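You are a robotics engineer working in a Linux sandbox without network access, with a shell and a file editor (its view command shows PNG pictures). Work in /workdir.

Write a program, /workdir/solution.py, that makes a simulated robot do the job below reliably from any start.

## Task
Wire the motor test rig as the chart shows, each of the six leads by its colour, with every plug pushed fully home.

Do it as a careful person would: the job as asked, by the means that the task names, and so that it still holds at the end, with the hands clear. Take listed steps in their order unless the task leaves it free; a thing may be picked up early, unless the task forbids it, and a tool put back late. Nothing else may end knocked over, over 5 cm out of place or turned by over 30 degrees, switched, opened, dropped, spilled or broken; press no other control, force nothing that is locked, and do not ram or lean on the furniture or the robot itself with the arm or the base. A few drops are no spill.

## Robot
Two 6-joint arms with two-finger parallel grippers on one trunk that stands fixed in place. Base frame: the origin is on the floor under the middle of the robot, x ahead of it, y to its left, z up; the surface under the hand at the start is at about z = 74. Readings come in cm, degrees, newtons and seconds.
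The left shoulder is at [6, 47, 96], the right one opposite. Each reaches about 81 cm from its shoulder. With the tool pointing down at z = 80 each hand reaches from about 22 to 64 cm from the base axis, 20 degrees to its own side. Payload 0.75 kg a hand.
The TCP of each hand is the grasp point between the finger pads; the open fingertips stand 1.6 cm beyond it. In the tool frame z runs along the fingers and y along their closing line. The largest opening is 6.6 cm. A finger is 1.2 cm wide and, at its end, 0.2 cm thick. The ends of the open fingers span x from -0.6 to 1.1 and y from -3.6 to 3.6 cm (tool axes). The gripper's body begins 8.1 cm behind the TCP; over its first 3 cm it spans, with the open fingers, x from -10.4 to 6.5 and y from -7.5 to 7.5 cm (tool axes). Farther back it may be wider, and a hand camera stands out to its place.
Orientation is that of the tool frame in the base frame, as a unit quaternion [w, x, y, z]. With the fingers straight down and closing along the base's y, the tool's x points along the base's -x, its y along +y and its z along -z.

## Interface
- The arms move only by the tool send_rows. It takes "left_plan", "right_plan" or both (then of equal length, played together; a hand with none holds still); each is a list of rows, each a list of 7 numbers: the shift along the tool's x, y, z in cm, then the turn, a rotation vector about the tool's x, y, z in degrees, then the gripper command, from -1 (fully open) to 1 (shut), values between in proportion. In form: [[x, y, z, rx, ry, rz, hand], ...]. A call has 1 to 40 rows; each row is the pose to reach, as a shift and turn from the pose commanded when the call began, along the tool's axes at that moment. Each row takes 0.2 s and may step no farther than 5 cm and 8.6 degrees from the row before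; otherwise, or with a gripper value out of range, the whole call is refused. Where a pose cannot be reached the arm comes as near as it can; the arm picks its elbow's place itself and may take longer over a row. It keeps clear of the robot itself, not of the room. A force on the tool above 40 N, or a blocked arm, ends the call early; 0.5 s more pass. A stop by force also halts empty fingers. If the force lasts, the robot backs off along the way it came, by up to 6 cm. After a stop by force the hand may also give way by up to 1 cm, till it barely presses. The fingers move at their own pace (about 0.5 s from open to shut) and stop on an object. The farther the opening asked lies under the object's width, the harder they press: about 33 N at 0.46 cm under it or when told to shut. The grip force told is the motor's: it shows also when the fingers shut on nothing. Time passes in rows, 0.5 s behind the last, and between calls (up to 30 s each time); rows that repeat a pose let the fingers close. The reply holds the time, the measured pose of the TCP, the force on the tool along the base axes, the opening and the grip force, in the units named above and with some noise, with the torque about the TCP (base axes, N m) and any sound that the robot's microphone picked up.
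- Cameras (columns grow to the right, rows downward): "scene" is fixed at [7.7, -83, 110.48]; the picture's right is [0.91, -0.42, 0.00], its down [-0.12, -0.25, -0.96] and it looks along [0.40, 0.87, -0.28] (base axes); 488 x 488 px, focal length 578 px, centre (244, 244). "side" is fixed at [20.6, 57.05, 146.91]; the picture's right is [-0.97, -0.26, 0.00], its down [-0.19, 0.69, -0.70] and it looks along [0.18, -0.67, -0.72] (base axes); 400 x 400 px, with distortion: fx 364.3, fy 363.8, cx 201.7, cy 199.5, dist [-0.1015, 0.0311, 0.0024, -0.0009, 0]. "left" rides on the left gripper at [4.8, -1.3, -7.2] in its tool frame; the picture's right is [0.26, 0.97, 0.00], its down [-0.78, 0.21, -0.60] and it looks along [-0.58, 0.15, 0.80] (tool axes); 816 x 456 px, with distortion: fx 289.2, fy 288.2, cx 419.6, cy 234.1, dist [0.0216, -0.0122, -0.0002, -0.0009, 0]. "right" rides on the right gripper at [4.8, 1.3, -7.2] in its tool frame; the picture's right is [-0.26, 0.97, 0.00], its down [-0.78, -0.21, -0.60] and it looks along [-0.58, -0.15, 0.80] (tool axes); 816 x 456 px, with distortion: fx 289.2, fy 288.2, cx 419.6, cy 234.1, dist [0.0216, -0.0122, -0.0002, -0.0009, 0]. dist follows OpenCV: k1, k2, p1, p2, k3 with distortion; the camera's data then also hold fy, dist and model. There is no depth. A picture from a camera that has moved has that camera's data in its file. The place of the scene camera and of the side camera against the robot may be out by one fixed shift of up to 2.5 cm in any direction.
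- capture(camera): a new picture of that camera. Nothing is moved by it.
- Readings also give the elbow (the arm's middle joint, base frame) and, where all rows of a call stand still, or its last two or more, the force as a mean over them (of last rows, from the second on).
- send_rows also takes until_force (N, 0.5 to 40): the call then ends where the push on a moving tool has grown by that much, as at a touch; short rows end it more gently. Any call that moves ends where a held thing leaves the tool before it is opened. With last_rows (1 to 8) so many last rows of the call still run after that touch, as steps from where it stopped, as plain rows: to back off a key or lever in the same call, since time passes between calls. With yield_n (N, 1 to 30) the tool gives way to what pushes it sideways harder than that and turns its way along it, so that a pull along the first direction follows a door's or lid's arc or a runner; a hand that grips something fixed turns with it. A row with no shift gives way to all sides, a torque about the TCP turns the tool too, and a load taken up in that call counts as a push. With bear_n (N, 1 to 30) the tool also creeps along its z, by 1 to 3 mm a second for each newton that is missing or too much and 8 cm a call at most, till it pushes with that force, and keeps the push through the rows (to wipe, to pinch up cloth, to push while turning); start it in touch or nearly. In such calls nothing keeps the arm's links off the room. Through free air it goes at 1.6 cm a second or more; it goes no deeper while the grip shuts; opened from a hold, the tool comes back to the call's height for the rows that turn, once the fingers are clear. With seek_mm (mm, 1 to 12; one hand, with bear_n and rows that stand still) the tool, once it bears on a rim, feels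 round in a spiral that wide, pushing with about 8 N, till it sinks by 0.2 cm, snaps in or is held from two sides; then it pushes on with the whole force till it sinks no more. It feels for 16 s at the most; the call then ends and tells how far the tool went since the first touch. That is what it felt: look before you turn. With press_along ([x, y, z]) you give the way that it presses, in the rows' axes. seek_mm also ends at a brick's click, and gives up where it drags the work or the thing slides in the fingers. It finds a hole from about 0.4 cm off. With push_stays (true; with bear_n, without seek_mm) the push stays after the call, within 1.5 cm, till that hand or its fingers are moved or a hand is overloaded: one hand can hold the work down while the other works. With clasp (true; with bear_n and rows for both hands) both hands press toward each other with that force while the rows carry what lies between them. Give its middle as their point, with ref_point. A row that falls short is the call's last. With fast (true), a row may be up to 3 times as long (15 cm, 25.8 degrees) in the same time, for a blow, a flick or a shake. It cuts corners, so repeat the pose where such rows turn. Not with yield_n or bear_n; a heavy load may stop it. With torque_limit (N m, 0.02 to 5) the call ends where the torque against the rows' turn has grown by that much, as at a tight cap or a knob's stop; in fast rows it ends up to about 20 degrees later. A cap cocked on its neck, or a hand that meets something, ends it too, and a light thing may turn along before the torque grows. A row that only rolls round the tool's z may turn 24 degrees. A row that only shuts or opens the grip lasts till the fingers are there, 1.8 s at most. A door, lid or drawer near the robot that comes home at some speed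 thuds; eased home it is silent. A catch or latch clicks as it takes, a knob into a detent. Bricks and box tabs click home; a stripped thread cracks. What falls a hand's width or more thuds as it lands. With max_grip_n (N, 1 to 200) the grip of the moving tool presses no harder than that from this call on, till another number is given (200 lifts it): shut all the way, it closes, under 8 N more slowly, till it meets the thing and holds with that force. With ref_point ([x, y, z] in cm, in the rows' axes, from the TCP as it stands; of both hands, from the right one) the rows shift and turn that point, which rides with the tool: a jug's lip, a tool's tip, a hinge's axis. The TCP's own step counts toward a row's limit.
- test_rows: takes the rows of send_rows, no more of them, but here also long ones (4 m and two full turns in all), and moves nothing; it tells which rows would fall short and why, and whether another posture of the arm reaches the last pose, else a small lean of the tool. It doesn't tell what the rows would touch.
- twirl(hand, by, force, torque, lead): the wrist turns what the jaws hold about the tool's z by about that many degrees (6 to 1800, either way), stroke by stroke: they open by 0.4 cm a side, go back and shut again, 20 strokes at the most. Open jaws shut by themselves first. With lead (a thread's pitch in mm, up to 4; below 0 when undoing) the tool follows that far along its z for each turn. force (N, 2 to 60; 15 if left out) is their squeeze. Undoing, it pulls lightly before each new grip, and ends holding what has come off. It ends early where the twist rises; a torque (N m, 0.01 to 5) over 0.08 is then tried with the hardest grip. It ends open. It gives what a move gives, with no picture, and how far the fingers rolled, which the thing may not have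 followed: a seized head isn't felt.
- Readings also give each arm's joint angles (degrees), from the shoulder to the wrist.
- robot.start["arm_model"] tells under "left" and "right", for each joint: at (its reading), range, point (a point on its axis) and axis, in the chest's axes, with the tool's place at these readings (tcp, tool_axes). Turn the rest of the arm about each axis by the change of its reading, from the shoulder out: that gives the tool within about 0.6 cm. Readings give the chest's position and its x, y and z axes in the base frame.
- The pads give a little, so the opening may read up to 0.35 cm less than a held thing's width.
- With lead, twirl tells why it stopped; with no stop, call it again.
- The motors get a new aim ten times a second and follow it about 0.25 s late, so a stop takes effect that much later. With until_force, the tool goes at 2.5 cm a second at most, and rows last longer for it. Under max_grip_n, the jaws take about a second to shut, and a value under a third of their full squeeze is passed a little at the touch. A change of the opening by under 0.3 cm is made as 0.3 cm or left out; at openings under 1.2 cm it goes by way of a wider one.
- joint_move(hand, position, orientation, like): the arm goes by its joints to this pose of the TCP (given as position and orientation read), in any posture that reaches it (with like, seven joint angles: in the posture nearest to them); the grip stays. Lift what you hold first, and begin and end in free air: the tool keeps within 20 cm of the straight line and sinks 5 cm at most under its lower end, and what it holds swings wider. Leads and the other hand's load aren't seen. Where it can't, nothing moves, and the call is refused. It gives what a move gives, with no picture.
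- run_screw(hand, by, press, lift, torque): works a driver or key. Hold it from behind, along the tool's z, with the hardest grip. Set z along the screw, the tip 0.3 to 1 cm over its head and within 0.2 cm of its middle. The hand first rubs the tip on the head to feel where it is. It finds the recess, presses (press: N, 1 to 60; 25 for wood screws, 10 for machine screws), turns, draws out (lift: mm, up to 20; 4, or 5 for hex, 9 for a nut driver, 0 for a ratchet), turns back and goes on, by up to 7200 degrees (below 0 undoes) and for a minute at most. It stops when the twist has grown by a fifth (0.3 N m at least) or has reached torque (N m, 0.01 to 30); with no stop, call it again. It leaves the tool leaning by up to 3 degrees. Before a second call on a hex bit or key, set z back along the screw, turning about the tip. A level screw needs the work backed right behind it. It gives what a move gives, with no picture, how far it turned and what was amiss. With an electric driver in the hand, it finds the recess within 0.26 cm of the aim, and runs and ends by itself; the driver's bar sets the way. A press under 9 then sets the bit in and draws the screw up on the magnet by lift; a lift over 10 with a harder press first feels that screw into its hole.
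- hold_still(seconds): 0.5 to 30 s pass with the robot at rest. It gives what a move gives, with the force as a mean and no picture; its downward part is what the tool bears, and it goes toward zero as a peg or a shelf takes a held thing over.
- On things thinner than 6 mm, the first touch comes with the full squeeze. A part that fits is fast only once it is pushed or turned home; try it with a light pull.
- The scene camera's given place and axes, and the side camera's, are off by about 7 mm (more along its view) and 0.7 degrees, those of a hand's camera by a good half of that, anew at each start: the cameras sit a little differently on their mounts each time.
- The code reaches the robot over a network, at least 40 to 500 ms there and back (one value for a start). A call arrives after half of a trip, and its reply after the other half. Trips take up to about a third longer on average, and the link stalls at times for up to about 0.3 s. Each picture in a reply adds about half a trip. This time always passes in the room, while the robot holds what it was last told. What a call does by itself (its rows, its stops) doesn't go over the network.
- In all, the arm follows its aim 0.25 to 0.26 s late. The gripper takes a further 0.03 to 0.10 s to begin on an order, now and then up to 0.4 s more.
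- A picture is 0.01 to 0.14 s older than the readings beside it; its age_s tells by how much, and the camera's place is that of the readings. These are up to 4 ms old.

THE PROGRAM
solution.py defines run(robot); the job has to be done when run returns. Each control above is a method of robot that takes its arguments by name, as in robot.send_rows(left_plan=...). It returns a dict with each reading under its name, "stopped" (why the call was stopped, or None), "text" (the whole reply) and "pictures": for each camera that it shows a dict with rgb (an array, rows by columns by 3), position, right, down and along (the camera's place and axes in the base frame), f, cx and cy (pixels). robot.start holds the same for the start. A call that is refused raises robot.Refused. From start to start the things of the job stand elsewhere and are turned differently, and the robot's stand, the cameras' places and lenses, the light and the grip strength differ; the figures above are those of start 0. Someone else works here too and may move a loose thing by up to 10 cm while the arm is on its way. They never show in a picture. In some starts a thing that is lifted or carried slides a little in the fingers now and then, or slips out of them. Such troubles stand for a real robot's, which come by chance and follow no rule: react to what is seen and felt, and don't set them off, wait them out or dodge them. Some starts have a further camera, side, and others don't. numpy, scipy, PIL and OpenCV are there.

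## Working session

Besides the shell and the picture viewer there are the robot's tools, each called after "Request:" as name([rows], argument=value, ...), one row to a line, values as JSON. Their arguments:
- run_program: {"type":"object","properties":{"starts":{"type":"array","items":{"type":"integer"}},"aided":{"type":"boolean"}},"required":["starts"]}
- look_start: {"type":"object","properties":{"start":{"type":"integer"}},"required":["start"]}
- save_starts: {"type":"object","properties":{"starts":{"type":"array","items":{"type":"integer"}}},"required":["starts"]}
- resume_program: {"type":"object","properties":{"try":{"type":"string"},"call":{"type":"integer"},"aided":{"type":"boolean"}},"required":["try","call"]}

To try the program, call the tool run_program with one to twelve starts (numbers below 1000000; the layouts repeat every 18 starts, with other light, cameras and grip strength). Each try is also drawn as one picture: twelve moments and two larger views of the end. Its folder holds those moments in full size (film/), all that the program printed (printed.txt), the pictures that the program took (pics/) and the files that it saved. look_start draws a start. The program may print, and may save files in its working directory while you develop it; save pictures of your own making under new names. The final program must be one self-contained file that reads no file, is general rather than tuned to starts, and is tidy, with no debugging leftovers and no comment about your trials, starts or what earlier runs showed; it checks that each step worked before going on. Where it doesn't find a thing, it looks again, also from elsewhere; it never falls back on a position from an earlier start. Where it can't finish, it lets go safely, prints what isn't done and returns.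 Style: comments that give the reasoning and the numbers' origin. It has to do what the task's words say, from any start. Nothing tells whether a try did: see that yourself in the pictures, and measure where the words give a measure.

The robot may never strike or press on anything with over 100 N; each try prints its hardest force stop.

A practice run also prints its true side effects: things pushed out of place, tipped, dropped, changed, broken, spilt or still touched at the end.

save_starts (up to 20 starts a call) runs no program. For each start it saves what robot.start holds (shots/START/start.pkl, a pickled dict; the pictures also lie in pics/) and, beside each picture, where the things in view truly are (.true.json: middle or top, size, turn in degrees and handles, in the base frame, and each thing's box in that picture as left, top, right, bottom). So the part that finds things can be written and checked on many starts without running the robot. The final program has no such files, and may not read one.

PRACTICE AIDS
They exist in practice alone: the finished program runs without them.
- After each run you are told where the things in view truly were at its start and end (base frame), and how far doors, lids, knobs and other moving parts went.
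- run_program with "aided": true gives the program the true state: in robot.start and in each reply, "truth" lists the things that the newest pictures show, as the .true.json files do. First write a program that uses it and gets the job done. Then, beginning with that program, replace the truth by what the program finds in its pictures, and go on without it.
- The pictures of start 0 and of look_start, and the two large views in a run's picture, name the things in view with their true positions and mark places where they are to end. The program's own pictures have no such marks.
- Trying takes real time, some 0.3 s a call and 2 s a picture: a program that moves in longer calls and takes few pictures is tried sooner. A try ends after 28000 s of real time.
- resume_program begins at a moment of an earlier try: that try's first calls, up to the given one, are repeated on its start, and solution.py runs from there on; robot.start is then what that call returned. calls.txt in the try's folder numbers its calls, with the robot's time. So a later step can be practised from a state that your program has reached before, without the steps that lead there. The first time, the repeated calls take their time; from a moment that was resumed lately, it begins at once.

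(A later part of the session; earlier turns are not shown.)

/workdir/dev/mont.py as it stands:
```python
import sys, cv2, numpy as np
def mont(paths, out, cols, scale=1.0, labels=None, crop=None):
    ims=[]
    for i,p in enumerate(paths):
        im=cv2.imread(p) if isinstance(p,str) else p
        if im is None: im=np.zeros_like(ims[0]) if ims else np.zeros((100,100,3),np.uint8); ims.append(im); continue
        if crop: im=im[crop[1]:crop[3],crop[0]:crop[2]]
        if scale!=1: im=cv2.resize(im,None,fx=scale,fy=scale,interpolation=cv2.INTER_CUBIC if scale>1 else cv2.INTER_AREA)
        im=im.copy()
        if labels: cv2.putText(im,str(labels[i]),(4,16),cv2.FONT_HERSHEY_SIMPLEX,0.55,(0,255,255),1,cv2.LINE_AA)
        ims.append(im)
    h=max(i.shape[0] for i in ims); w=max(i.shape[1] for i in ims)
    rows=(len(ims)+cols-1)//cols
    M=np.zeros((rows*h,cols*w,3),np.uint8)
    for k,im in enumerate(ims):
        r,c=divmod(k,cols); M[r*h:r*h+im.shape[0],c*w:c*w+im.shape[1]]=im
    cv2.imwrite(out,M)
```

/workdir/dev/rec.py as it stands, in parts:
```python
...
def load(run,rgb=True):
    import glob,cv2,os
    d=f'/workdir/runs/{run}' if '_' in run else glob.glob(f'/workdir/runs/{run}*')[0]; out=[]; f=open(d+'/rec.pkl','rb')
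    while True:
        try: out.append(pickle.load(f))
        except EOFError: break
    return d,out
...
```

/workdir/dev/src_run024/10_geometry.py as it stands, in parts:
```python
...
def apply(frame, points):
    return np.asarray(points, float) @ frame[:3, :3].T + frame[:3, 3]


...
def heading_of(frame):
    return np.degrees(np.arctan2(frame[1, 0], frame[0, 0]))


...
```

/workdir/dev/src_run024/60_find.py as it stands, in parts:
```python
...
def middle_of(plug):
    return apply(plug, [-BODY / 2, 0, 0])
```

```bash
cd /workdir/dev; cat src/45_models.py src/50_motion.py src/55_survey.py
```

```text
# ------------------------------------------------------------------ the things of the job
# All sizes were measured by fitting these shapes to calibrated pictures.

BODY = 2.6      # length of a plug's body; a plug's frame lies in the body's front face, with x towards the tip
RELIEF = 1.0    # length of the strain relief behind the body
SOCKET_HEIGHT = 3.9


class Lead(NamedTuple):
    name: str
    look: tuple     # how its colour stands out
    contrast: float  # how far, as the logarithm of a ratio of colours; about two thirds of what is usual
    body: tuple     # half the width and half the height of a plug's body
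    tip: tuple      # length and radius of a pin, or length, half width and half height of a tongue
    port: float     # its socket on the driver, to the left of the driver's middle
    device: str     # the unit that it goes to

    def solids(self):
        (wide, high), (length, *section) = self.body, self.tip
        # The metal tips mirror their surroundings, so their edges count for less.
        if len(section) == 1:
            tip = rod(0, [(-0.1, section[0]), (length - 0.05, section[0])], weight=0.5)
        else:
            tip = box((-0.1, length), (-section[0], section[0]), (-section[1], section[1]), 0.02)
        return [box((0.02 - BODY, -0.01), (-wide, wide), (-high, high), 0.21, look=self.look), tip,
                rod(0, [(0.05 - BODY, 0.42), (-BODY - RELIEF, 0.27)], look=self.look),
                rod(0, [(0.05 - BODY - RELIEF, 0.2), (-BODY - RELIEF - 1, 0.2)], look=None)]


# The chart: each colour, its socket on the driver and the unit at its other end.
LEADS = [
    Lead("red", (0.6, -0.3, -0.3, 0, 0), 0.6, (0.84, 0.59), (0.8, 0.59, 0.25), 9.0, "X motor"),
    Lead("green", (-0.7, 1.0, -0.3, 0, 0), 0.25, (0.84, 0.59), (0.8, 0.59, 0.25), 5.4, "Y motor"),
    Lead("blue", (-0.6, -0.1, 0.7, 0, 0), 0.35, (0.84, 0.59), (0.8, 0.59, 0.25), 1.8, "Z motor"),
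    Lead("yellow", (0.3, 0.3, -0.6, 0, 0), 0.7, (0.64, 0.64), (1.4, 0.17), -1.8, "probe"),
    Lead("white", LIGHT, 0.3, (0.84, 0.59), (0.9, 0.6, 0.225), -5.4, "jog unit"),
    Lead("black", DARK, 0.55, (0.64, 0.64), (0.9, 0.26), -9.0, "supply"),
]


def casing(depth, half_width, height, radius):
    """A unit's box and the tab by which it is screwed down; the frame lies at the foot of its front, x inward."""
    return [box((0, depth), (-half_width, half_width), (0, height), radius), box((-1.6, 0.1), (-1.2, 1.2), (0, 0.17))]


def mouth(y, *size, x=0.0, look=LINE):
    """A socket's rim: round, with one size, or oblong, with two. It is what is aimed at, so it counts threefold."""
    if len(size) == 1:
        return rod(0, [(x, size[0])], (0, y, SOCKET_HEIGHT), look=look, weight=3)
    return box((x, x), (y - size[0], y + size[0]), (SOCKET_HEIGHT - size[1], SOCKET_HEIGHT + size[1]), look=look, weight=3)


MOTOR = casing(5.5, 2.73, 2.54, 0.15) + [
    box((-0.045, 1.35), (-1.2, 1.2), (2.54, 5.05), 0.08, look=LIGHT), mouth(0, 0.685, 0.322, x=-0.045, look=DARK),
    box((1.85, 5.34), (-2.05, 2.05), (2.54, 7.38), 0.2)]
UNITS = {
    "Y motor": MOTOR, "X motor": MOTOR, "Z motor": MOTOR,
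    "driver": casing(8.9, 11.42, 7.3, 0.15) + [mouth(y, 0.7, 0.34) for y in (9.0, 5.4, 1.8)]
    + [mouth(-1.8, 0.25), mouth(-5.4, 0.7, 0.32), mouth(-9.0, 0.354)],
    "probe": casing(5.0, 2.46, 6.85, 0.25) + [mouth(0, 0.26), rod(2, [(7.68, 1.69), (8.27, 1.69)], (2.55, 0, 0))],
    "jog unit": casing(8.0, 3.49, 6.93, 0.24) + [mouth(0, 0.7, 0.32), rod(2, [(6.93, 2.72), (7.66, 2.72)], (4.05, 0, 0)),
                                                 rod(2, [(7.66, 2.11), (8.68, 2.11)], (4.05, 0, 0))],
    "supply": casing(9.8, 3.92, 6.87, 0.2) + [mouth(0, 0.35)],
}
# Where each unit stands along the row, to the left of the driver's middle.
ROW = {"Y motor": 33.5, "X motor": 25.5, "Z motor": 17.5, "driver": 0, "probe": -17, "jog unit": -25.5, "supply": -35.5}
# ------------------------------------------------------------------ moving an arm

# The pushes with which a plug is tried, in newtons; the joints' friction adds up to ten more to the reading.
FORCES = (14, 20, 26, 32)


class Link:
    """The robot, its latest readings, which both arms share, and how many snaps have been heard."""

    def __init__(self, robot):
        self.robot, self.reply, self.snaps = robot, robot.start, 0


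class Arm(Kinematics):
    """Moves the true tool, as against the read one, to poses in the base frame.

    Friction makes each joint trail its command by about PLAY degrees in the way it last moved, around a
    sag that gravity sets. The command is put ahead by that much, and the sag is learnt from each move.
    """

    PLAY = np.array([0.1, 0.78, 0.4, 0.3, 0.25, 0.2])
    STIFFNESS = np.array([57, 200, 260, 44, 70, 9])  # N m per radian, measured against the fixed rig

    def __init__(self, hand, link):
        super().__init__(hand, link.reply)
        self.link, self.grip, self.astray = link, -1.0, False
        self.command = read_pose(link.reply, hand)
        self.sag = np.array([0, 0.4, -0.1, 0.2, 0.1, 0])

    @property
    def joints(self):
        return self.inverse(read_pose(self.link.reply, self.hand))

    @property
    def tool(self):
        return self.forward(self.joints + self.offsets)

    @property
    def gap(self):
        return self.link.reply[self.hand + "_finger_gap"]

    def look(self):
        return self.view(self.link.robot.capture(camera=self.hand)["pictures"][self.hand], self.gap)

    def send(self, commands, grip):
        """Plays commanded poses as rows, split so that no step is longer than a row may be; tells whether all ran."""
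        steps, link = [], self.link
        for before, after in zip([self.command] + commands, commands):
            twist = between(before, after)
            parts = int(max(norm(twist[:3]) / 4.8, norm(twist[3:]) / 8.2)) + 1
            steps += [nudged(before, twist * (k + 1) / parts) for k in range(parts)]
        for first in range(0, len(steps), 40):
            rows = [[*map(float, between(self.command, step)), float(grip)] for step in steps[first:first + 40]]
            link.reply = link.robot.send_rows(**{self.hand + "_plan": rows})
            link.snaps += "snap" in str(link.reply.get("heard"))
            self.command, self.grip = steps[first + len(rows) - 1], grip
            if link.reply["stopped"]:
                note("  STOP", link.robot.n, link.reply["stopped"][:200])
                self.command = reached = read_pose(link.reply, self.hand)
                if "row's line" in link.reply["stopped"]:
                    self.command = min(steps, key=lambda step: norm(step[:3, 3] - reached[:3, 3]))
                return False
        return True

    def move(self, *targets, gap=None, stride=3.5, rest=0, free=True):
        """Goes through the poses on straight lines; tells whether it got there without a stop.

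        Nothing is learnt from a move that is not free, as it may end on the table.
        """
        joints, commands = self.joints, []
        lead, travel = wrapped(self.inverse(self.command) - joints).clip(-2, 2), np.zeros(6)
        for before, after in zip([self.tool, *targets], targets):
            twist = between(before, after)
            parts = int(max(norm(twist[:3]) / stride, norm(twist[3:]) / 7)) + 1
            for k in range(parts):
                step = wrapped(self.inverse(nudged(before, twist * (k + 1) / parts)) - self.offsets - joints)
                travel = np.where(step * travel > 0, travel + step, step)
                # A joint that has hardly anywhere to go keeps the lead that it has.
                lead = lead + (np.abs(travel) / 0.15).clip(0, 1) * (np.sign(step) * self.PLAY - self.sag - lead)
                joints = joints + step
                commands.append(self.forward(joints + lead))
        arrived = self.send(commands + commands[-1:] * rest, self.grip if gap is None else 1 - gap / 3.3)
        miss = wrapped(self.joints - joints)
        if arrived and free:
            off = between(targets[-1], self.tool)
            self.astray = norm(off[:3]) > 1.5 or norm(off[3:]) > 2.2
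            if self.astray: note("  MISS", self.link.robot.n, off, miss)
            if not self.astray:
                self.sag = (self.sag + np.where(np.abs(travel) > 0.15, 0.5, 0) * miss.clip(-1, 1)).clip(-1.5, 1.5)
        return arrived

    def restate(self):
        """Gives the commanded pose outright; rows are relative to it, and it shifts where the arm cannot follow."""
        x, y, z, w = Rotation.from_matrix(self.command[:3, :3]).as_quat().tolist()
        posture = np.insert(self.inverse(self.command), 2, 0)  # the readings list a seventh joint, which is fixed
        with contextlib.suppress(self.link.robot.Refused):
            self.link.reply = self.link.robot.joint_move(hand=self.hand, position=self.command[:3, 3].tolist(),
                                                         orientation=[w, x, y, z], like=posture.tolist())
        note("  RESTATE", between(self.command, read_pose(self.link.reply, self.hand)), self.link.reply["text"][-200:].split("chest")[-1])

    def swing(self, start, end):
        """Poses on a straight line between two, turned so that the wrist's joints move evenly and it stays bent."""
        first, last = self.inverse(start), self.inverse(end)
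        tools = []
        for share in np.linspace(0, 1, 2 + int(np.abs(last - first).max() / 12))[1:]:
            position, joints = start[:3, 3] + share * (end - start)[:3, 3], first + share * (last - first)
            for _ in range(4):
                tool = pose(position, self.forward(joints)[:3, :3])
                joints[:3] += 0.5 * (self.inverse(tool) - joints)[:3]
            tools.append(tool)
        return tools[:-1] + [end]

    def lean(self, point, force):
        """How far each joint's command must lie ahead for a point that rides with the tool to exert a force."""
        joints = self.joints + self.offsets
        here = apply(self.forward(joints), point)
        levers = np.array([apply(self.forward(joints + step), point) - here for step in 0.1 * np.eye(6)]) / np.radians(0.1)
        return np.degrees(levers @ force / 100 / self.STIFFNESS)

    def set_gap(self, gap):
        self.send([self.command], 1 - gap / 3.3)


class Rail:
    """Moves a point that rides with the tool along the x axis of the frame home; depths count from its origin.

    held is the frame in the tool that is to lie parallel to home, and the point lies length ahead in it.
    The commands depend on the wanted depth and force alone, so the arm repeats a stroke to within 0.3 mm,
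    and what one stroke misses by can be taken off the next.
    """

    def __init__(self, arm, home, held, length=0.0):
        self.arm, self.home, self.held, self.length = arm, home, held, length
        self.trim = np.zeros(3)
        self.rate = wrapped(arm.inverse(self.tool(0)) - arm.inverse(self.tool(-1)))  # of each joint, in degrees per cm

    @property
    def tip(self):
        return apply(inv(self.home) @ self.arm.tool @ self.held, [self.length, 0, 0])

    def tool(self, depth, aside=(0, 0)):
        return self.home @ pose(self.trim + [depth - self.length, *aside]) @ inv(self.held)

    def command(self, depth, way=1, force=0.0):
        """The commanded pose that brings the tip to a depth, going in (way 1) or out (-1), and presses there."""
        arm = self.arm
        # A joint that the stroke hardly moves would stick anywhere within its play, so it is given a run-up.
        run_up = (0.4 * arm.PLAY + 0.15 - np.abs(self.rate)).clip(0) * max(0, -0.15 - depth)
        lead = np.copysign(1, self.rate) * (way * arm.PLAY - run_up) - arm.sag
        along, across = (arm.lean(self.held[:3, 3], self.home[:3, k]) for k in (0, 1))
        # The arm counts as blocked once the soft waist trails by about 7.5 degrees. What would need more
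        # than 6.9 is pushed straight away from the shoulder instead, and the socket's wall takes the rest.
        excess = force * along[0] - np.clip(force * along[0], -6.9, 6.9)
        lean = force * along - (excess and excess / across[0]) * across
        return arm.forward(arm.inverse(self.tool(depth)) - arm.offsets + lead + lean)

    def line_up(self, aside, within):
        """Repeats the last of the approach until it ends just short of depth 0, this far off the axis."""
        for gain in (0.9, 0.6, 0.5, 0.5, 0):
            back = [self.command(depth, -1) for depth in (-0.9, -1.5, -1.5)]
            if not self.arm.send(back + [self.command(depth) for depth in np.linspace(-1.4, -0.15, 6)], self.arm.grip):
                return False
            miss = self.tip - [-0.15, *aside]
            note("    stroke", miss, "trim", self.trim)
            # In free air a stroke misses by 6 mm at most; by more, it has met something.
            if (np.abs(miss) < within).all() or norm(miss) > 0.8:
                break
            self.trim -= gain * miss
        return norm(miss) < 0.5 and norm(miss[1:]) < 0.25

    def press(self, depth, forces=(0, 0, 0, 0, 0)):
        """Goes on to a depth in four rows and stays there, with a force for each row; tells whether all ran."""
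        depths = np.interp(range(len(forces)), (0, 3), (min(self.tip[0] + 0.2, depth), depth))
        done = self.arm.send([self.command(at, 1, force) for at, force in zip(depths, forces)], self.arm.grip)
        note("    press" if self.length else "    lower", int(max(forces)), between(self.home, self.arm.tool @ self.held @ pose([self.length, 0, 0])), self.arm.link.reply[self.arm.hand + "_wrist_force"], self.arm.link.reply.get("heard") or "", self.arm.link.robot.n)
        return done

    def push_home(self, forces=FORCES):
        """Presses a held plug ever harder while its tip is in the socket; tells whether it was heard to snap in."""
        link, snaps = self.arm.link, self.arm.link.snaps
        if self.tip[0] < 0.3:
            self.press(0.55, (0, 2.7, 5.3, 8, 8))
        for force in forces:
            # The force is taken off within the call, as the robot may shift the command of an arm left straining.
            self.press(self.length + 0.1, np.interp(range(11), (0, 3, 7, 10), (8, force, force, 0)))
            # Against the face, the give of arm and pads alone reads as up to half a centimetre of depth.
            # Well beyond the tip's length, it is the plug that gives way in the fingers.
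            if link.snaps > snaps or not 0.5 < self.tip[0] < self.length + 0.35:
                break
        return link.snaps > snaps

    def withdraw(self):
        """Draws the tip out, with a light pull if need be; tells whether it came."""
        for depth in (-1.5, -3.0):
            self.arm.send([self.command(at, -1) for at in np.linspace(self.tip[0], depth, 4)], self.arm.grip)
            note("    withdraw", self.tip)
            if self.tip[0] < 0.1:
                return True
        self.press(self.tip[0])
        return False
# ------------------------------------------------------------------ the first look round

def tool_pose(position, heading=0.0, pitch=0.0, roll=0.0):
    """The tool with its fingers down, closing across the heading, and swung forward by the pitch."""
    return pose(position, rot([0, 0, heading]) @ rot([roll, 0, 0]) @ rot([0, -pitch, 0]) @ np.diag([-1.0, 1, -1]))


def parked(arm):
    return tool_pose([30, 40 * arm.side, 100], 0, -10)


# Place, heading, pitch, roll and opening of the left hand, mirrored for the right one. They stay well
# above the leads and short of the rig, and bend every joint both ways so that its offset shows.
SURVEY = [
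    (35, 38, 90, 0, -15, 0, 1.3), (36, 30, 88, -30, 0, 0, 3.6), (41, 38, 85, 10, 15, 0, 6.6),
    (34, 30, 94, 20, 5, 8, 6.6), (41, 26, 84, 15, 30, -8, 6.6), (33, 18, 93, 0, -15, 0, 6.6),
    (40, 16, 88, -30, 20, 10, 6.6), (41, 10, 84, 20, 35, 0, 6.6), (34, 6, 92, -10, 0, -10, 6.6),
    (40, 2, 84, 5, 38, 0, 6.6), (37, -2, 87, -25, 25, 0, 6.6),
]


def look_round(arm, shift):
    views = []
    for x, y, z, heading, pitch, roll, gap in SURVEY:
        arm.move(pose(shift) @ tool_pose([x, y * arm.side, z], heading * arm.side, pitch, roll * arm.side), gap=gap, rest=2)
        views.append(arm.look())
    arm.move(parked(arm))
    return views
```

```bash
cd /workdir/dev; cat src/60_find.py; cat /tmp/ed.py; cat off.py; cat sh1.py; cat lg.py; cat pv.py
```

```text
# ------------------------------------------------------------------ finding the rig and the plugs

CELL = 0.2    # the side of a cell in maps of the table
STRIDE = 0.5  # the step in which a cable is followed


def map_points(low, high, height):
    """The points of a level map between two corners, indexed by x and y."""
    x, y = (np.arange(a, b, CELL) for a, b in zip(low, high))
    return np.stack(np.meshgrid(x, y, [height], indexing="ij"), -1)[:, :, 0]


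def shades(view, points, blocked=None):
    """A picture laid on a map, as the logarithm of each colour over the table's, and how much each cell counts."""
    flat = points.reshape(-1, 3)
    rays = flat - view.camera[:3, 3]
    seen = (unit(rays)[:, 2] < -0.3) & (norm(rays, axis=1) < 50) & view.inside(view.project(flat))
    seen[seen] = view.shows(flat[seen])
    seen = seen.reshape(points.shape[:2]) & (True if blocked is None else ~blocked)
    colours = view.colours(view.project(flat).reshape(*seen.shape, 2))
    if seen.sum() < 400:
        return 0 * colours, 0.0 * seen
    colours[~seen] = table = np.median(colours[seen], axis=0)
    if blocked is not None:
        # With the rig left out, most of any 7 cm square is bare table, which evens out the shadows.
        table = cv2.medianBlur(colours.astype(np.uint8), 35)
    steepness = (-rays[:, 2] / norm(rays, axis=1) ** 2).reshape(seen.shape)
    return np.log((colours + 8) / (table + 8.0)), seen * steepness ** 2


def turned_template(shape, reach, heading):
    """Samples a function of a thing's own x and y on map cells, with the thing turned to the heading."""
    x, y = np.meshgrid(*[np.arange(-int(r / CELL), int(r / CELL) + 1) * CELL for r in reach], indexing="ij")
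    cosine, sine = np.cos(np.radians(heading)), np.sin(np.radians(heading))
    kernel = shape(cosine * x + sine * y, cosine * y - sine * x)
    return (kernel / np.abs(kernel[kernel > 0]).sum()).astype(np.float32)


def rig_template(x, y):
    """Positive just inside the units' fronts and negative on the table before and between them."""
    inside = sum(np.abs(y - place) < UNITS[name][0].points[:, 1].max() for name, place in ROW.items()) * (x > 0)
    band = (np.abs(x) < 2) & (y > -43) & (y < 40)
    return band * (inside - inside[band].mean())


def find_rig(views):
    """The frame of each unit, from where the row stands dark against the table; None if it is not seen."""
    points = map_points((38, -75), (72, 65), TABLE)
    laid = [shades(view, points) for view in views]
    dark = sum(weight * (-shade.min(2) / 0.5).clip(0, 1) for shade, weight in laid) / (sum(w for _, w in laid) + 1e-9)
    headings = np.arange(-12, 12.1, 0.75)
    scores = np.array([cv2.filter2D(dark.astype(np.float32), -1, turned_template(rig_template, (12, 44), heading),
                                    borderType=cv2.BORDER_CONSTANT) for heading in headings])
    turn, *cell = np.unravel_index(scores.argmax(), scores.shape)
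    if scores.max() < 0.3:
        return None
    row = flat_pose(points[tuple(cell)], headings[turn])
    whole = [Solid(part.points + [0, place, 0], part.radius, part.look) for name, place in ROW.items()
             for part in UNITS[name]]
    fit = fit_model(views[::2], whole, row, [1, 1, 0.5, 0.5, 0.5, 2], (10, 6, 4, 3), step=1.5)
    return {name: fit.frame @ pose([0, place, 0]) for name, place in ROW.items()} if fit.share > 0.3 else None


def placed(solids, frame):
    """The same parts in the frame's parent, where they only hide things."""
    return [Solid(apply(frame, part.points), part.radius, None) for part in solids]


def likeness(shade, lead):
    """From 0 to 1: whether the colours that are strong in the lead stand above those that are weak in it."""
    look = np.array(lead.look[:3])
    strong = shade[..., look > 0].min(-1) if (look > 0).any() else 0
    weak = shade[..., look < 0].max(-1) if (look < 0).any() else 0
    lead_over = (strong - weak).astype(np.float32)
    # Measured against the strongest spot within a centimetre, which keeps a thing apart from its own shadow.
    peak = np.maximum(cv2.dilate(cv2.blur(lead_over, (2, 2)), np.ones((11, 11))), lead.contrast)
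    return ((lead_over / peak - 0.5) / 0.3).clip(0, 1)


class TableMap:
    """Where each lead's colour lies on the table in front of the rig, as some pictures show it."""

    def __init__(self, views, row, hiders):
        self.views, self.level = views, row[2, 3]
        sides = [view.camera[1, 3] for view in views]
        self.points = map_points((row[0, 3] - 34, min(sides) - 24), (row[0, 3] + 4, max(sides) + 24), self.level + 0.7)
        flat, total, self.weight = self.points.reshape(-1, 3), 0, 1e-12
        for view in views:
            eye = view.camera[:3, 3]
            ground = eye + (flat - eye) * (eye[2] - self.level) / (eye[2] - flat[:, 2:])
            depth, along = apply(inv(row), ground)[:, :2].T
            # The table's free part ends 33 cm before the row and 50 cm to either side of the driver.
            blocked = (depth > -0.3) | (depth < -33) | (np.abs(along) > 50)
            near = ~blocked & (depth > -7)
            for part in hiders:
                blocked[near] |= part.hides(eye, ground[near], 0.3)
            shade, weight = shades(view, self.points, blocked.reshape(self.points.shape[:2]))
            # Contact shadows pass for the black lead; only what is darker still counts as being in the way.
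            darkest = ((-shade.max(2) - 0.65) / 0.25).clip(0, 1)
            total = total + weight * np.array([likeness(shade, lead) for lead in LEADS] + [darkest])
            self.weight = self.weight + weight
        *colours, darkest = (total / self.weight).astype(np.float32)
        self.colour = dict(zip(LEADS, colours))
        self.solid = {lead: np.minimum(darkest, colour) if lead.look == DARK else colour
                      for lead, colour in self.colour.items()}

    def at(self, layer, points):
        cells = (points[..., :2] - self.points[0, 0, :2]) / CELL
        return map_coordinates(layer, np.moveaxis(cells, -1, 0), order=1)

    def covered(self, frame, x, y, leads=LEADS, unseen=0.0):
        """How many square cm of a rectangle in a level frame the leads cover."""
        points = apply(frame, map_points((x[0], y[0]), (x[1] + 1e-6, y[1] + 1e-6), 0))
        taken = np.max([self.at(self.solid[lead], points) for lead in leads], axis=0)
        return np.where(self.at(self.weight, points) > 1e-9, taken, unseen).sum() * CELL ** 2

    def trace(self, lead, plug, most=34):
        """Follows the cable back from a plug; gives level frames along it, STRIDE apart and facing the plug."""
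        frames = [flat_pose(apply(plug, [-BODY - RELIEF / 2, 0, 0]), heading_of(plug))]
        probe = np.array([[(-back, side, 0) for back in np.arange(0.3, 1.6, 0.2)] for side in (0, 0.45, -0.45)])
        seen = 1
        # Where other leads hide it, the cable is taken to run straight on for up to 2.5 cm.
        while len(frames) < min(most, seen + 6):
            turned = [frames[-1] @ flat_pose((0, 0, 0), turn) for turn in (0, 4, -4, 8, -8, 13, -13, 19, -19, 26, -26)]
            match = [self.at(self.colour[lead], apply(frame, probe)).mean(1) @ [1, -0.4, -0.4] for frame in turned]
            frames.append(turned[np.argmax(match) if max(match) > 0.25 else 0] @ pose([-STRIDE, 0, 0]))
            seen = len(frames) if max(match) > 0.25 else seen
        return frames[:seen]

    def pieces(self, lead):
        """Level frames along a lead's cable, about a centimetre apart, wherever it lies straight and by itself."""
        def shape(x, y):
            return (np.abs(x) < 1.5) * (1.0 * (np.abs(y) < 0.15) - 0.5 * (np.abs(np.abs(y) - 0.7) < 0.25))

        headings = np.arange(-82.5, 90, 15)
        scores = np.array([cv2.filter2D(self.colour[lead], -1, turned_template(shape, (2, 2), heading),
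                                        borderType=cv2.BORDER_CONSTANT) for heading in headings])
        while scores.max() > 0.5:
            turn, *cell = np.unravel_index(scores.argmax(), scores.shape)
            yield flat_pose(self.points[tuple(cell)], headings[turn])
            scores[:, norm(self.points - self.points[tuple(cell)], axis=2) < 1] = 0

    def plugs(self, lead, most=2):
        """The fits of the loose plugs of a lead, best first."""
        def shape(x, y):
            body = (np.abs(x) < BODY / 2) & (np.abs(y) < lead.body[0])
            tail = (x <= -BODY / 2) & (x > -BODY / 2 - 2) & (np.abs(y) < 0.3)
            rim = (np.abs(x) < BODY / 2 + 0.3) & (np.abs(y) < lead.body[0] + 0.3) | (x < 0) & (np.abs(y) < 0.6)
            around = (x > -BODY / 2 - 2) & (x < BODY / 2 + 1.2) & (np.abs(y) < lead.body[0] + 0.9) & ~rim
            return body * (0.3 + np.abs(y) / lead.body[0]) + 0.6 * tail - 0.4 * around

        headings = np.arange(0, 360, 15)
        scores = np.array([cv2.filter2D(self.colour[lead], -1, turned_template(shape, (3.6, 3.6), heading),
                                        borderType=cv2.BORDER_CONSTANT) for heading in headings])
        found = []
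        for _ in range(most + 2):
            turn, *cell = np.unravel_index(scores.argmax(), scores.shape)
            if scores.max() < 0.3:
                break
            middle = self.points[tuple(cell)] - [0, 0, 0.1]
            fit = self.fit_plug(lead, middle, headings[turn])
            if fit.share > 0.5 and all(norm(middle_of(fit.frame) - middle_of(other.frame)) > 1.1 for other in found):
                found.append(fit)
            if sum(fit.share > 0.68 for fit in found) >= most:
                break
            scores[:, norm(self.points - middle, axis=2) < 1.5] = 0
        return sorted(found, key=lambda fit: -fit.share)[:most]

    def fit_plug(self, lead, middle, heading):
        """Tries a plug pointing either way and lying flat, askew or on its side."""
        views = [view for view in self.views if view.shows(middle + [(0.8, 0, 0), (-0.8, 0, 0)], 0.4).all()]
        views = sorted(views, key=lambda view: norm(view.camera[:3, 3] - middle))
        views = [view for view in views if view.arm is views[0].arm][:3]
        if not views:
            return Fit(np.eye(4), 0.0, 0)
        reach = 0.4 * views[0].focal[0] / norm(views[0].camera[:3, 3] - middle)
        solids, fits = lead.solids(), []
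        for roll in (0, 30, -30, 60, -60, 90) if len(lead.tip) == 3 else (0, 45):
            rest = lead.body[0] * abs(np.sin(np.radians(roll))) + lead.body[1] * np.cos(np.radians(roll))
            for turn in (0, 180):
                start = pose([*middle[:2], self.level + min(rest, 0.9)], rot([0, 0, heading + turn]) @ rot([roll, 0, 0]))
                fit = fit_model(views, solids, start @ pose([BODY / 2, 0, 0]), [0.6, 0.6, 0.2, 8, 4, 12],
                                (max(reach, 6), max(0.6 * reach, 4), 3, 2, 2))
                # Tip and strain relief look much alike; it is the cable that tells which end is the back.
                fits.append(fit._replace(share=fit.share - 0.15 * (len(self.trace(lead, fit.frame, 5)) < 4)))
            if max(fit.share for fit in fits) > 0.62:
                break
        best = max(fits, key=lambda fit: fit.share * min(1, fit.count / 40))
        return best._replace(frame=uprighted(best.frame, lead))


def roll_of(plug):
    return np.degrees(np.arctan2(plug[2, 1], plug[2, 2]))


def dip_of(plug):
    """How far a plug points downward; a bend in its cable may hold it tilted by 20 degrees."""
    return np.degrees(np.arcsin(-plug[2, 0]))


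def on_its_side(plug, lead):
    return len(lead.tip) == 3 and abs(roll_of(plug)) > 30


def uprighted(plug, lead):
    """Of the frames that show the same shape, the one that is rolled least."""
    period = 180 if len(lead.tip) == 3 else 90
    return plug @ pose(rotation=rot([-period * np.round(roll_of(plug) / period), 0, 0]))


def middle_of(plug):
    return apply(plug, [-BODY / 2, 0, 0])
import re
def sub(f,a,b):
    p='/workdir/dev/src/'+f; s=open(p).read()
    assert s.count(a)==1,(f,s.count(a),a[:60])
    open(p,'w').write(s.replace(a,b))
"""offline: state(run, checkpoint) -> bench, arms, views by call"""
from lib import *
import rec,types
def note(*a): print(*a)
import lib; lib.note=note
def state(run,cp,calls=()):
    d,L=rec.load(run); first=open(d+'/log.txt').readline().split(); base=int(first[1]) if first[0]=='@' else 0
    s=pickle.loads(pickle.load(open(d+'/states.pkl','rb'))[cp])
    link=Link(types.SimpleNamespace(start=L[0][2],n=0)); arms=[Arm(h,link) for h in ('left','right')]
    for a,x in zip(arms,s['arms']): a.__dict__.update(x)
    b=Bench(arms,s['units']); b.loose={l:s['loose'][l.name] for l in LEADS}; b.plugged={SOCKETS[k] for k in s['plugged']}
    F=rec.picfiles(d); caps=[n for n,(name,_,_) in enumerate(L) if name=='capture']; F=F[-len(caps):]; V={}
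    for n,f in zip(caps,F):
        if n+base in calls:
            h=L[n][1]['camera']; p=dict(L[n][2]['pictures'][h]); p['rgb']=cv2.imread(f)[...,::-1]
            last=next(r for name,_,r in L[n::-1] if 'left_position' in r)
            V[n+base]=arms[h=='right'].view(p,last[h+'_finger_gap'])
    return b,arms,V
"""shares of seat_of with the present code, on the inspections of runs"""
from off import *
import lib,glob,sys,re,functools
rec.load=functools.lru_cache(2)(rec.load)
rows=[]
for d in sorted(glob.glob('/workdir/runs/02[01]*')):
    run=d.split('/')[-1]; cp=None; todo=[]
    for l in open(d+'/log.txt'):
        if l.startswith('@'): cp=int(l.split()[1])
        m=re.match(r'  seated (\w+) ([\w ]+?) ([\d.]+) (\d+) \[(.*)\] (\d+)',l)
        if m: todo.append((cp,m[1],m[2],float(m[3]),float(m[5].split()[0]),int(m[6])))
    for cp in sorted({t[0] for t in todo})[:1]:
        T=[t for t in todo if t[0]==cp]; b,arms,V=state(run,cp,[t[5] for t in T])
        job=Job.__new__(Job); job.bench=b; job.link=arms[0].link
        for _,name,u,share,out,call in T:
            s=next(s for s in SOCKETS if s.lead.name==name and s.unit==u); job.look_along=lambda s:V[call]; got=[]
            lib.note=lambda *a:got.append(a); job.seat_of(s); rows.append((run,name,u,share,out,got[-1][3],got[-1][5]))
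pickle.dump(rows,open('cache/sh1.pkl','wb'))
for name in [l.name for l in LEADS]:
    R=[r for r in rows if r[1]==name]; P=[r for r in R if r[3]>0.35]
    print(name,'old',np.percentile([r[3] for r in P],[0,5,50]),'new',np.percentile([r[5] for r in P],[0,5,50]),'out',np.percentile([r[6][0] for r in P],[0,5,50,95,100]),'absent',[(r[3],r[5]) for r in R if r[3]<=0.35])
for r in rows:
    if r[6][0]<-0.1 and r[3]>0.35: print(r)
"""lg.py run [from to]: compact log"""
import sys,re
L=open(f'/workdir/runs/{sys.argv[1]}/log.txt').read().replace('array(','').split('\n')
a,b=(int(sys.argv[2]),int(sys.argv[3])) if len(sys.argv)>3 else (0,9999)
out=[];cur=0
f=lambda l:[float(x) for x in re.findall(r'-?\d+\.?\d*(?:e-?\d+)?',l)]
line=''
for l in L:
    t=l.strip()
    if t.startswith('@'):
        cur=int(t.split()[1]); 
        if line: out.append(line)
        line=f'@{cur}' if a<=cur<=b else ''; continue
    if not a<=cur<=b: continue
    v=f(t)
    if t.startswith('refind'): line+=f' {t.split()[1]}{int(v[0])}'+''.join(f'({v[k]:.0f},{v[k+1]:.0f} {v[k+3]:.0f}°'+(f' r{v[k+4]:.0f}' if abs(v[k+4])>15 else '')+')' for k in range(1,len(v),5))
    elif '->' in t: line+=' | '+re.sub(r' t \d.*','',t.split('->')[1]).replace('back ','b').replace('open ','o').replace('risk ','r').replace(' b1.45','').replace(' r0.0 ',' ').replace(' o2.7','').replace('right ','R').replace('left ','L').replace('  ',' ').strip()+' |'
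    elif t.startswith('hover'): line+=f' h{v[3]}'+(f'^{v[4]:.0f}' if abs(v[4])>6 else '')
    elif t.startswith('lower'): m=max(abs(v[1]-1.4),abs(v[2]),abs(v[3])); line+=f' d{m:.2f}' if m>0.2 else ''
    elif t.startswith('shut'): line+=f' g{v[0]}'
    elif t.startswith('in hand again'): line+=f' AGAIN{v[0]}({v[2]},{v[4]},{v[6]})' if v[0]>last+0.05 else ''
    elif t.startswith('in hand all'): line+=f' a{v[0]}'
    elif t.startswith('in hand'): line+=f' i{v[0]}'; last=v[0]
    elif t.startswith('socket'): line+=f' s{v[0]}'
    elif t.startswith('aim'): line+=' A'
    elif t.startswith('stroke'): line+='.'
    elif t.startswith('press'): line+=f' {int(v[0])}:{v[1]}'+('*' if 'snap' in t else '')
    elif t.startswith('withdraw'): line+=' W'
    elif t.startswith('seated'): line+=f' {t.split()[1][:3]}{t.split()[2][0]}:{v[0]}/{v[2]}'
    elif t.startswith('MISS'): line+=' M' if max(map(abs,v[1:]))<4 else ' '+t
    else: line+=' '+t[:170]
out.append(line); print('\n'.join(o for o in out if o))
"""pv.py run out cols scale calls... : montage of a run's captures by call number (a:b ranges), turned upright"""
import sys,cv2,glob,os,numpy as np
from mont import mont
from rec import picfiles,load
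d,L=load(sys.argv[1]); F=picfiles(d); base=0
if os.path.exists(d+'/log.txt'):
    first=open(d+'/log.txt').readline().split()
    if first[0]=='@': base=int(first[1])
calls=[n+base for n,(name,_,_) in enumerate(L) if name=='capture']; F=F[-len(calls):] if base else F
want=set()
for a in sys.argv[5:]: want|=set(range(*map(int,a.split(':')))) if ':' in a else {int(a)}
sel=[(c,f) for c,f in zip(calls,F) if c in want]
ims=[(255*(cv2.imread(f)[::-1,::-1]/255.)**0.7).astype(np.uint8) for c,f in sel]
mont(ims,f'/workdir/v/{sys.argv[2]}.png',int(sys.argv[3]),float(sys.argv[4]),labels=[f'{c} {os.path.basename(f)[4:9]}' for c,f in sel])
```

```bash
cd /workdir/dev; export OMP_NUM_THREADS=1; cat > ly2.py <<'E'
from lib import *
import glob,re
seen={}
for d in sorted(glob.glob('/workdir/runs/0[12][0-9]_start*')):
    n=int(d.split('start')[1].split('_')[0]) if d.split('start')[1].isdigit() else None
    if n is None: continue
    try: S=pickle.load(open(d+'/states.pkl','rb'))
    except Exception: continue
    if open(d+'/log.txt').readline().startswith('@'): continue
    s=pickle.loads(S[min(S)])
    if sum(map(len,s['loose'].values()))>=sum(map(len,seen.get(n%18,(0,{'loose':{}}))[1]['loose'].values())): seen[n%18]=(d,s)
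for k in sorted(seen):
    d,s=seen[k]; row=s['units']['driver']
    items=[]
    for name,ps in s['loose'].items():
        for p in ps:
            q=apply(inv(row),middle_of(p)); items.append((q[1],f'{name[:3]}{q[1]:.0f}/{-q[0]:.0f}'))
    print(k,f'x{row[0,3]:.1f} y{row[1,3]:.1f} h{heading_of(row):.0f}',' '.join(t for _,t in sorted(items,reverse=True)))
E
python ly2.py; python lg.py 024_start108
```

```text
0 x51.7 y-4.4 h1 gre32/8 gre27/8 red22/11 red16/12 blu10/8 blu5/6 yel-4/6 yel-10/9 whi-15/8 whi-20/11 bla-29/7 bla-34/9
1 x51.4 y-5.0 h-0 gre35/12 gre30/15 red19/13 red14/14 blu7/11 blu1/13 yel1/6 yel-4/7 whi-17/10 whi-21/8 bla-30/6 bla-35/8
2 x56.7 y-15.0 h0 gre29/16 gre23/16 red23/6 red18/5 blu13/5 blu8/6 yel-1/13 yel-6/11 whi-16/11 whi-20/14 bla-28/8 bla-34/7
3 x57.1 y-9.7 h0 gre35/10 gre30/9 red19/5 red14/5 blu9/10 blu5/9 yel-1/6 yel-6/9 whi-13/17 whi-19/16 bla-25/21 bla-30/18
4 x51.6 y-5.3 h-0 gre35/11 gre29/11 red23/11 red17/11 blu6/9 blu1/11 yel-5/11 yel-11/10 whi-17/15 whi-22/13 bla-27/10 bla-33/9
5 x51.8 y-9.9 h0 gre30/8 gre25/9 red20/11 red15/11 blu8/9 blu3/7 yel-5/8 yel-11/8 whi-17/6 whi-22/7 bla-30/16 bla-35/13
6 x51.3 y-20.2 h-0 gre37/5 gre32/7 red21/6 red16/8 blu8/6 blu3/5 yel-2/8 yel-8/7 whi-13/6 whi-18/6 bla-25/5 bla-29/10
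7 x51.4 y-9.9 h0 gre32/10 gre26/11 red22/8 red16/7 blu8/6 blu3/6 yel-1/14 yel-6/13 whi-14/8 whi-19/9 bla-28/7 bla-34/7
8 x51.5 y-5.5 h-1 gre34/10 gre28/11 red22/13 red17/11 blu9/13 blu3/13 yel-2/8 yel-7/10 whi-14/10 whi-19/9 bla-27/13 bla-32/14
9 x56.5 y-15.2 h-0 gre32/18 gre27/16 red18/15 red12/14 blu8/6 blu3/5 yel-4/12 yel-10/12 whi-17/9 whi-22/7 bla-23/18 bla-29/18
10 x51.1 y5.2 h0 gre31/8 gre26/11 red20/7 red15/10 blu8/12 blu3/10 yel-1/10 yel-7/8 whi-14/14 whi-19/13 bla-31/7 bla-36/9
11 x51.2 y-5.3 h-1 gre31/15 gre26/12 red18/12 red13/9 blu6/13 blu2/13 yel-2/5 yel-8/5 whi-16/11 whi-21/11 bla-30/11 bla-35/12
12 x51.4 y0.1 h0 gre36/6 gre31/9 red19/10 red13/11 blu8/10 blu3/10 yel-3/9 yel-8/9 whi-12/12 whi-18/13 bla-26/10 bla-30/6
13 x55.7 y-10.0 h0 gre32/9 gre27/6 red19/18 red14/16 blu10/8 blu5/10 yel0/7 yel-5/7 whi-16/9 whi-21/8 bla-27/15 bla-32/12
14 x50.9 y-9.7 h0 gre29/7 gre25/10 red19/13 red14/13 blu10/8 blu5/9 yel-10/8 whi-15/14 yel-16/7 whi-21/12 bla-26/10 bla-31/10
15 x56.7 y-10.3 h-0 gre33/15 gre27/16 red19/8 red14/8 blu6/13 yel2/6 blu1/15 yel-3/8 whi-13/7 whi-18/5 bla-26/12 bla-31/10
16 x50.8 y-10.4 h-0 gre28/11 gre23/11 red20/6 red14/6 blu7/9 blu2/10 yel-3/13 yel-8/12 whi-13/10 whi-18/12 bla-27/8 bla-33/8
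17 x51.7 y-9.5 h0 gre34/13 gre28/15 red22/12 blu18/6 red17/14 blu13/6 yel-4/5 yel-10/6 whi-16/12 whi-21/11 bla-28/10 bla-33/8
 survey [True, True] [51.62 -4.24 73.86] [ 0.37  0.45 -0.11 -3.57  1.46 -4.56] [ 2.36  0.48 -0.44 -3.86 -2.5  -3.54]
@47 blue1(43,5 27°)(46,1 34°) | Z motor L30 | h0.98. g1.6 i0.95 a0.95 s0.85 A.. 8:0.48 14:0.88*
@67 blue1(49,2 30°) | driver R30 | h0.98. g1.6 i0.95 a0.95 s0.89 A... 8:0.5 14:0.96*
@89 red1(40,17 -12°)(39,12 -12°) | X motor L30 | h0.98. g1.6 i0.97 a0.96 s0.84 A... 8:0.34 14:0.87*
@111 red1(40,11 -42°) | L10 b4.1 o1.3 covered STAGE [45.45 7.67] -25 | h0.88.. g0.4
@125 red1(45,8 -27°) | driver L30 | h0.98. g1.6 i0.97 a0.97 s0.81 A.... 8:0.34 14:0.78 20:0.91*
@149 green1(43,22 -4°)(43,28 -4°) | Y motor L20 | h0.99.. g1.6 i0.96 a0.92 s0.86 A.. 8:0.54 14:0.95*
@170 green1(43,22 -5°) | driver L30 | h0.98. g1.6 i0.96 a0.96 s0.77 A... 8:0.45 14:0.94*
@191 yellow3(44,-6 -63°)(38,-10 -80°) | probe R30 o2.3 | h0.75... g1.2 i0.82 a0.78 s0.82 A..... 8:0.64 14:1.43 20:1.66*
@222 yellow1(49,-5 -66°) | TUG L10 b11.1 o1.6 r0.05 covered |..... g0.24
@240 yellow5(48,1 -28°) | L10 b5.1 o1.3 r0.03 covered STAGE [40.87 13.61] 69 | h0.55^12... g0.2
@268 yellow1(41,12 59°) | driver R33 o2.3 | h0.83^8.. g1.2 i0.81 a0.76 s0.7 A... 8:0.85 14:1.66*
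@292 white1(41,-24 -35°)(44,-20 -35°) | jog unit R30 | h0.86.... g1.6 i0.66 a0.72 s0.77 A.... 8:0.54 14:0.96*
@317 white1(45,-20 22°) | R10 b3.6 o1.7 covered STAGE [ 44.41 -24.34] 12 | h0.79. g0.48
@330 white1(44,-24 21°) | driver R20 | h0.95... d0.30 g1.6 i0.63 a0.65 s0.72 A.. 8:0.37 14:0.81*
@353 black1(45,-33 -16°)(44,-39 -17°) | driver R30 o2.3 | h0.79. g1.2 i0.69 a0.67 s0.62 A.. 8:0.49 14:0.81 20:1.1*
@374 black1(44,-38 -50°) | supply R20 o2.3 | h0.86. d0.26 g1.2 i0.68 a0.56 s0.96 A.. 8:0.48 14:0.98*
@394 s0.84 blas:0.49/0.03 s0.77 whij:0.89/0.0 s0.76 yelp:0.95/0.02 s0.56 blad:0.42/0.06 s0.7 whid:0.91/-0.1 s0.68 yeld:0.98/-0.02 s0.87 blud:0.96/-0.03 s0.77 gred:0.0/-0.0 s0.67 redd:0.95/-0.03 s0.67 bluZ:0.93/0.0 s0.7 redX:0.94/-0.0 s0.7 greY:0.87/-0.06 s0.88 whid:0.98/-0.15.. reseat white driver 1.6 14:0.87
@429 green8(47,-7 -92° r-85)
@466 green1(47,-8 -87°) | TUG L10 b8.6 skew127.57701438691242 o1.6 covered |.. d0.27 g0.0 FAILED pick
@495 green1(46,-7 -87° r57) | TUG L10 b15.1 o1.6 covered |... g0.0 FAILED pick
@508 green1(45,-7 -84° r-27) | TUG L10 b9.6 o1.6 covered |.... g0.0 FAILED pick
@522 green1(45,-6 -84° r-27) | L10 b8.1 o1.3 r0.28 covered STAGE [36.55 0.55] -72 | h0.3 FAILED pick
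@531 green1(45,-6 -86° r-26) | TUG L10 b9.1 o1.6 covered |. g0.0 FAILED pick
@542 green1(45,-6 -86° r-26) | TUG L10 b19.1 o1.6 r0.05 covered |.... d0.30 g0.0 FAILED pick
@558 green1(44,-6 -85° r-27) | L10 b7.6 o1.3 covered STAGE [39.54 1.59] -61 | h0.31 FAILED pick
@567 s0.83 blas:0.48/0.02 s0.8 whij:0.88/-0.0 s0.77 yelp:0.96/0.01 s0.67 blad:0.76/0.03 s0.71 whid:0.95/-0.07 s0.72 yeld:0.98/-0.02 s0.86 blud:0.97/-0.02 s0.75 gred:0.0/-0.0 s0.73 redd:0.96/-0.01 s0.68 bluZ:0.96/0.01 s0.68 redX:0.93/0.01 s0.7 greY:0.88/-0.06
@594 green6(44,-6 -78° r34). d0.57 topple left 30 1.0 [-0.1  -1.13  0.48  0.97  0.42 -0.27]
@614 green1(46,-5 -59° r-61)
@620 green1(46,-5 -61° r-87) | L10 b7.1 o1.3 r0.17 covered STAGE [38.05 0.57] -67 | h0.26 FAILED pick
@627 green1(46,-5 -54°) | L10 b8.1 o1.3 r0.01 covered STAGE [38.04 1.57] -65 | h0.44^19 FAILED pick
@636 green1(46,-5 -55°) | L10 b7.6 o1.3 r0.04 covered STAGE [36.57 -0.45] -73 | h0.41^17 FAILED pick
@645 green1(46,-5 -54°) | L10 b8.1 o1.3 r0.3 covered STAGE [36.52 2.55] -69 | h0.44^18 FAILED pick
@654 green1(46,-5 -54°) | L10 b7.6 o1.3 r0.32 covered STAGE [36.54 1.55] -70 | h0.44^18 FAILED pick
@663 green1(46,-5 -54°) | L10 b6.6 o1.3 r0.23 covered STAGE [45.56 -0.33] -50 | h0.45^21 FAILED pick
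@670 s0.83 blas:0.48/0.03 s0.79 whij:0.88/-0.0 s0.76 yelp:0.95/0.0 s0.6 blad:0.73/0.07 s0.73 whid:0.91/-0.06 s0.73 yeld:0.98/-0.01 s0.86 blud:0.95/-0.02 s0.76 gred:0.0/-0.0 s0.76 redd:0.96/-0.02 s0.7 bluZ:0.92/-0.0 s0.73 redX:0.94/-0.0 s0.72 greY:0.92/-0.04
@697 green1(46,-5 -53°) | L10 b7.1 o1.3 r0.41 covered STAGE [36.55 0.55] -72 | h0.43^19 FAILED pick
@705 green1(46,-5 -53°) | TUG L10 b14.1 o1.6 covered |.... d0.28 g0.0 FAILED pick
@719 green1(45,-5 -65°) | L10 b7.1 o1.3 covered STAGE [35.07 -0.47] -78 | h0.5^20 FAILED pick
@728 green1(44,-5 -67°) | L10 b6.6 o1.3 r0.04 covered STAGE [33.61 -3.5 ] -88 | h0.43^20 FAILED pick
@737 green1(44,-5 -68°) | L10 b7.6 o1.3 r0.23 covered STAGE [33.52 2.5 ] -80 | h0.45^17 FAILED pick
@746 green1(44,-5 -68°) | L10 b8.1 o1.3 r0.27 covered STAGE [36.57 -0.45] -73 | h0.35 FAILED pick
@755 green1(44,-5 -68°) | L10 b6.6 o1.3 r0.33 covered STAGE [39.52 2.59] -59 | h0.51^19..... d0.22 g0.0 FAILED pick
@773 green1(44,-5 -72° r60)..... d0.64 topple left 30 1.0 [-0.29 -1.26  0.2   0.69  0.24  0.55]
@788 s0.89 blas:0.48/0.03 s0.79 whij:0.88/-0.0 s0.76 yelp:0.95/0.01 s0.56 blad:0.69/0.07 s0.72 whid:0.92/-0.06 s0.75 yeld:0.98/-0.0 s0.86 blud:0.96/-0.02 s0.75 gred:0.0/0.0 s0.74 redd:0.96/-0.01 s0.69 bluZ:0.93/-0.01 s0.7 redX:0.94/-0.0 s0.74 greY:0.89/-0.06
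@815 green1(45,-5 -58°) | L10 b7.1 o1.3 r0.66 covered STAGE [36.54 1.55] -70 | h0.33 FAILED pick
@839 green1(45,-5 -58°) | TUG L10 b8.6 skew-0.26972607422761996 o1.6 covered |.. g0.16
@870 green2(42,-1 -72°) | driver L25 b1.0 skew12 o2.6 covered | h0.56^19 tilted None FAILED pick
@879 green1(42,-1 -78° r37).. d0.52 topple left 10 1.0 [-0.15 -0.32 -0.01  0.19  0.2   0.1 ]
@889 green1(44,-1 -73°) | driver L11 b2.0 o2.3 r0.11 covered | h0.22 FAILED pick
@894 green1(44,-1 -68°) | driver L11 r0.01 covered | h0.3 FAILED pick
@899 green1(44,-1 -68°) | L10 b8.1 o1.3 r0.32 covered STAGE [35.04 1.52] -76 | h0.4 FAILED pick
@906 green1(44,-1 -71°) | L20 r0.32 covered STAGE [38.07 -0.43] -68 | h0.2 FAILED pick
@913 s0.84 blas:0.51/0.04 s0.78 whij:0.9/0.01 s0.79 yelp:0.96/0.01 s0.56 blad:0.45/0.08 s0.73 whid:0.93/-0.05 s0.73 yeld:0.98/-0.01 s0.85 blud:0.96/-0.02 s0.76 gred:0.0/-0.0 s0.71 redd:0.96/-0.01 s0.66 bluZ:0.94/-0.01 s0.68 redX:0.94/0.0 s0.71 greY:0.91/-0.01 s0.84 blas:0.51/0.04 s0.79 whij:0.89/0.0 s0.77 yelp:0.94/0.0 s0.55 blad:0.74/0.06 s0.71 whid:0.93/-0.05 s0.72 yeld:0.98/-0.01 s0.87 blud:0.96/-0.03 s0.75 gred:0.0/0.0 s0.77 redd:0.97/-0.02 s0.66 bluZ:0.93/-0.0 s0.69 redX:0.95/-0.01 s0.68 greY:0.91/-0.02 OPEN [('green', 'driver')] t 1836.7 call 967 real 2735 cpu 350 
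```

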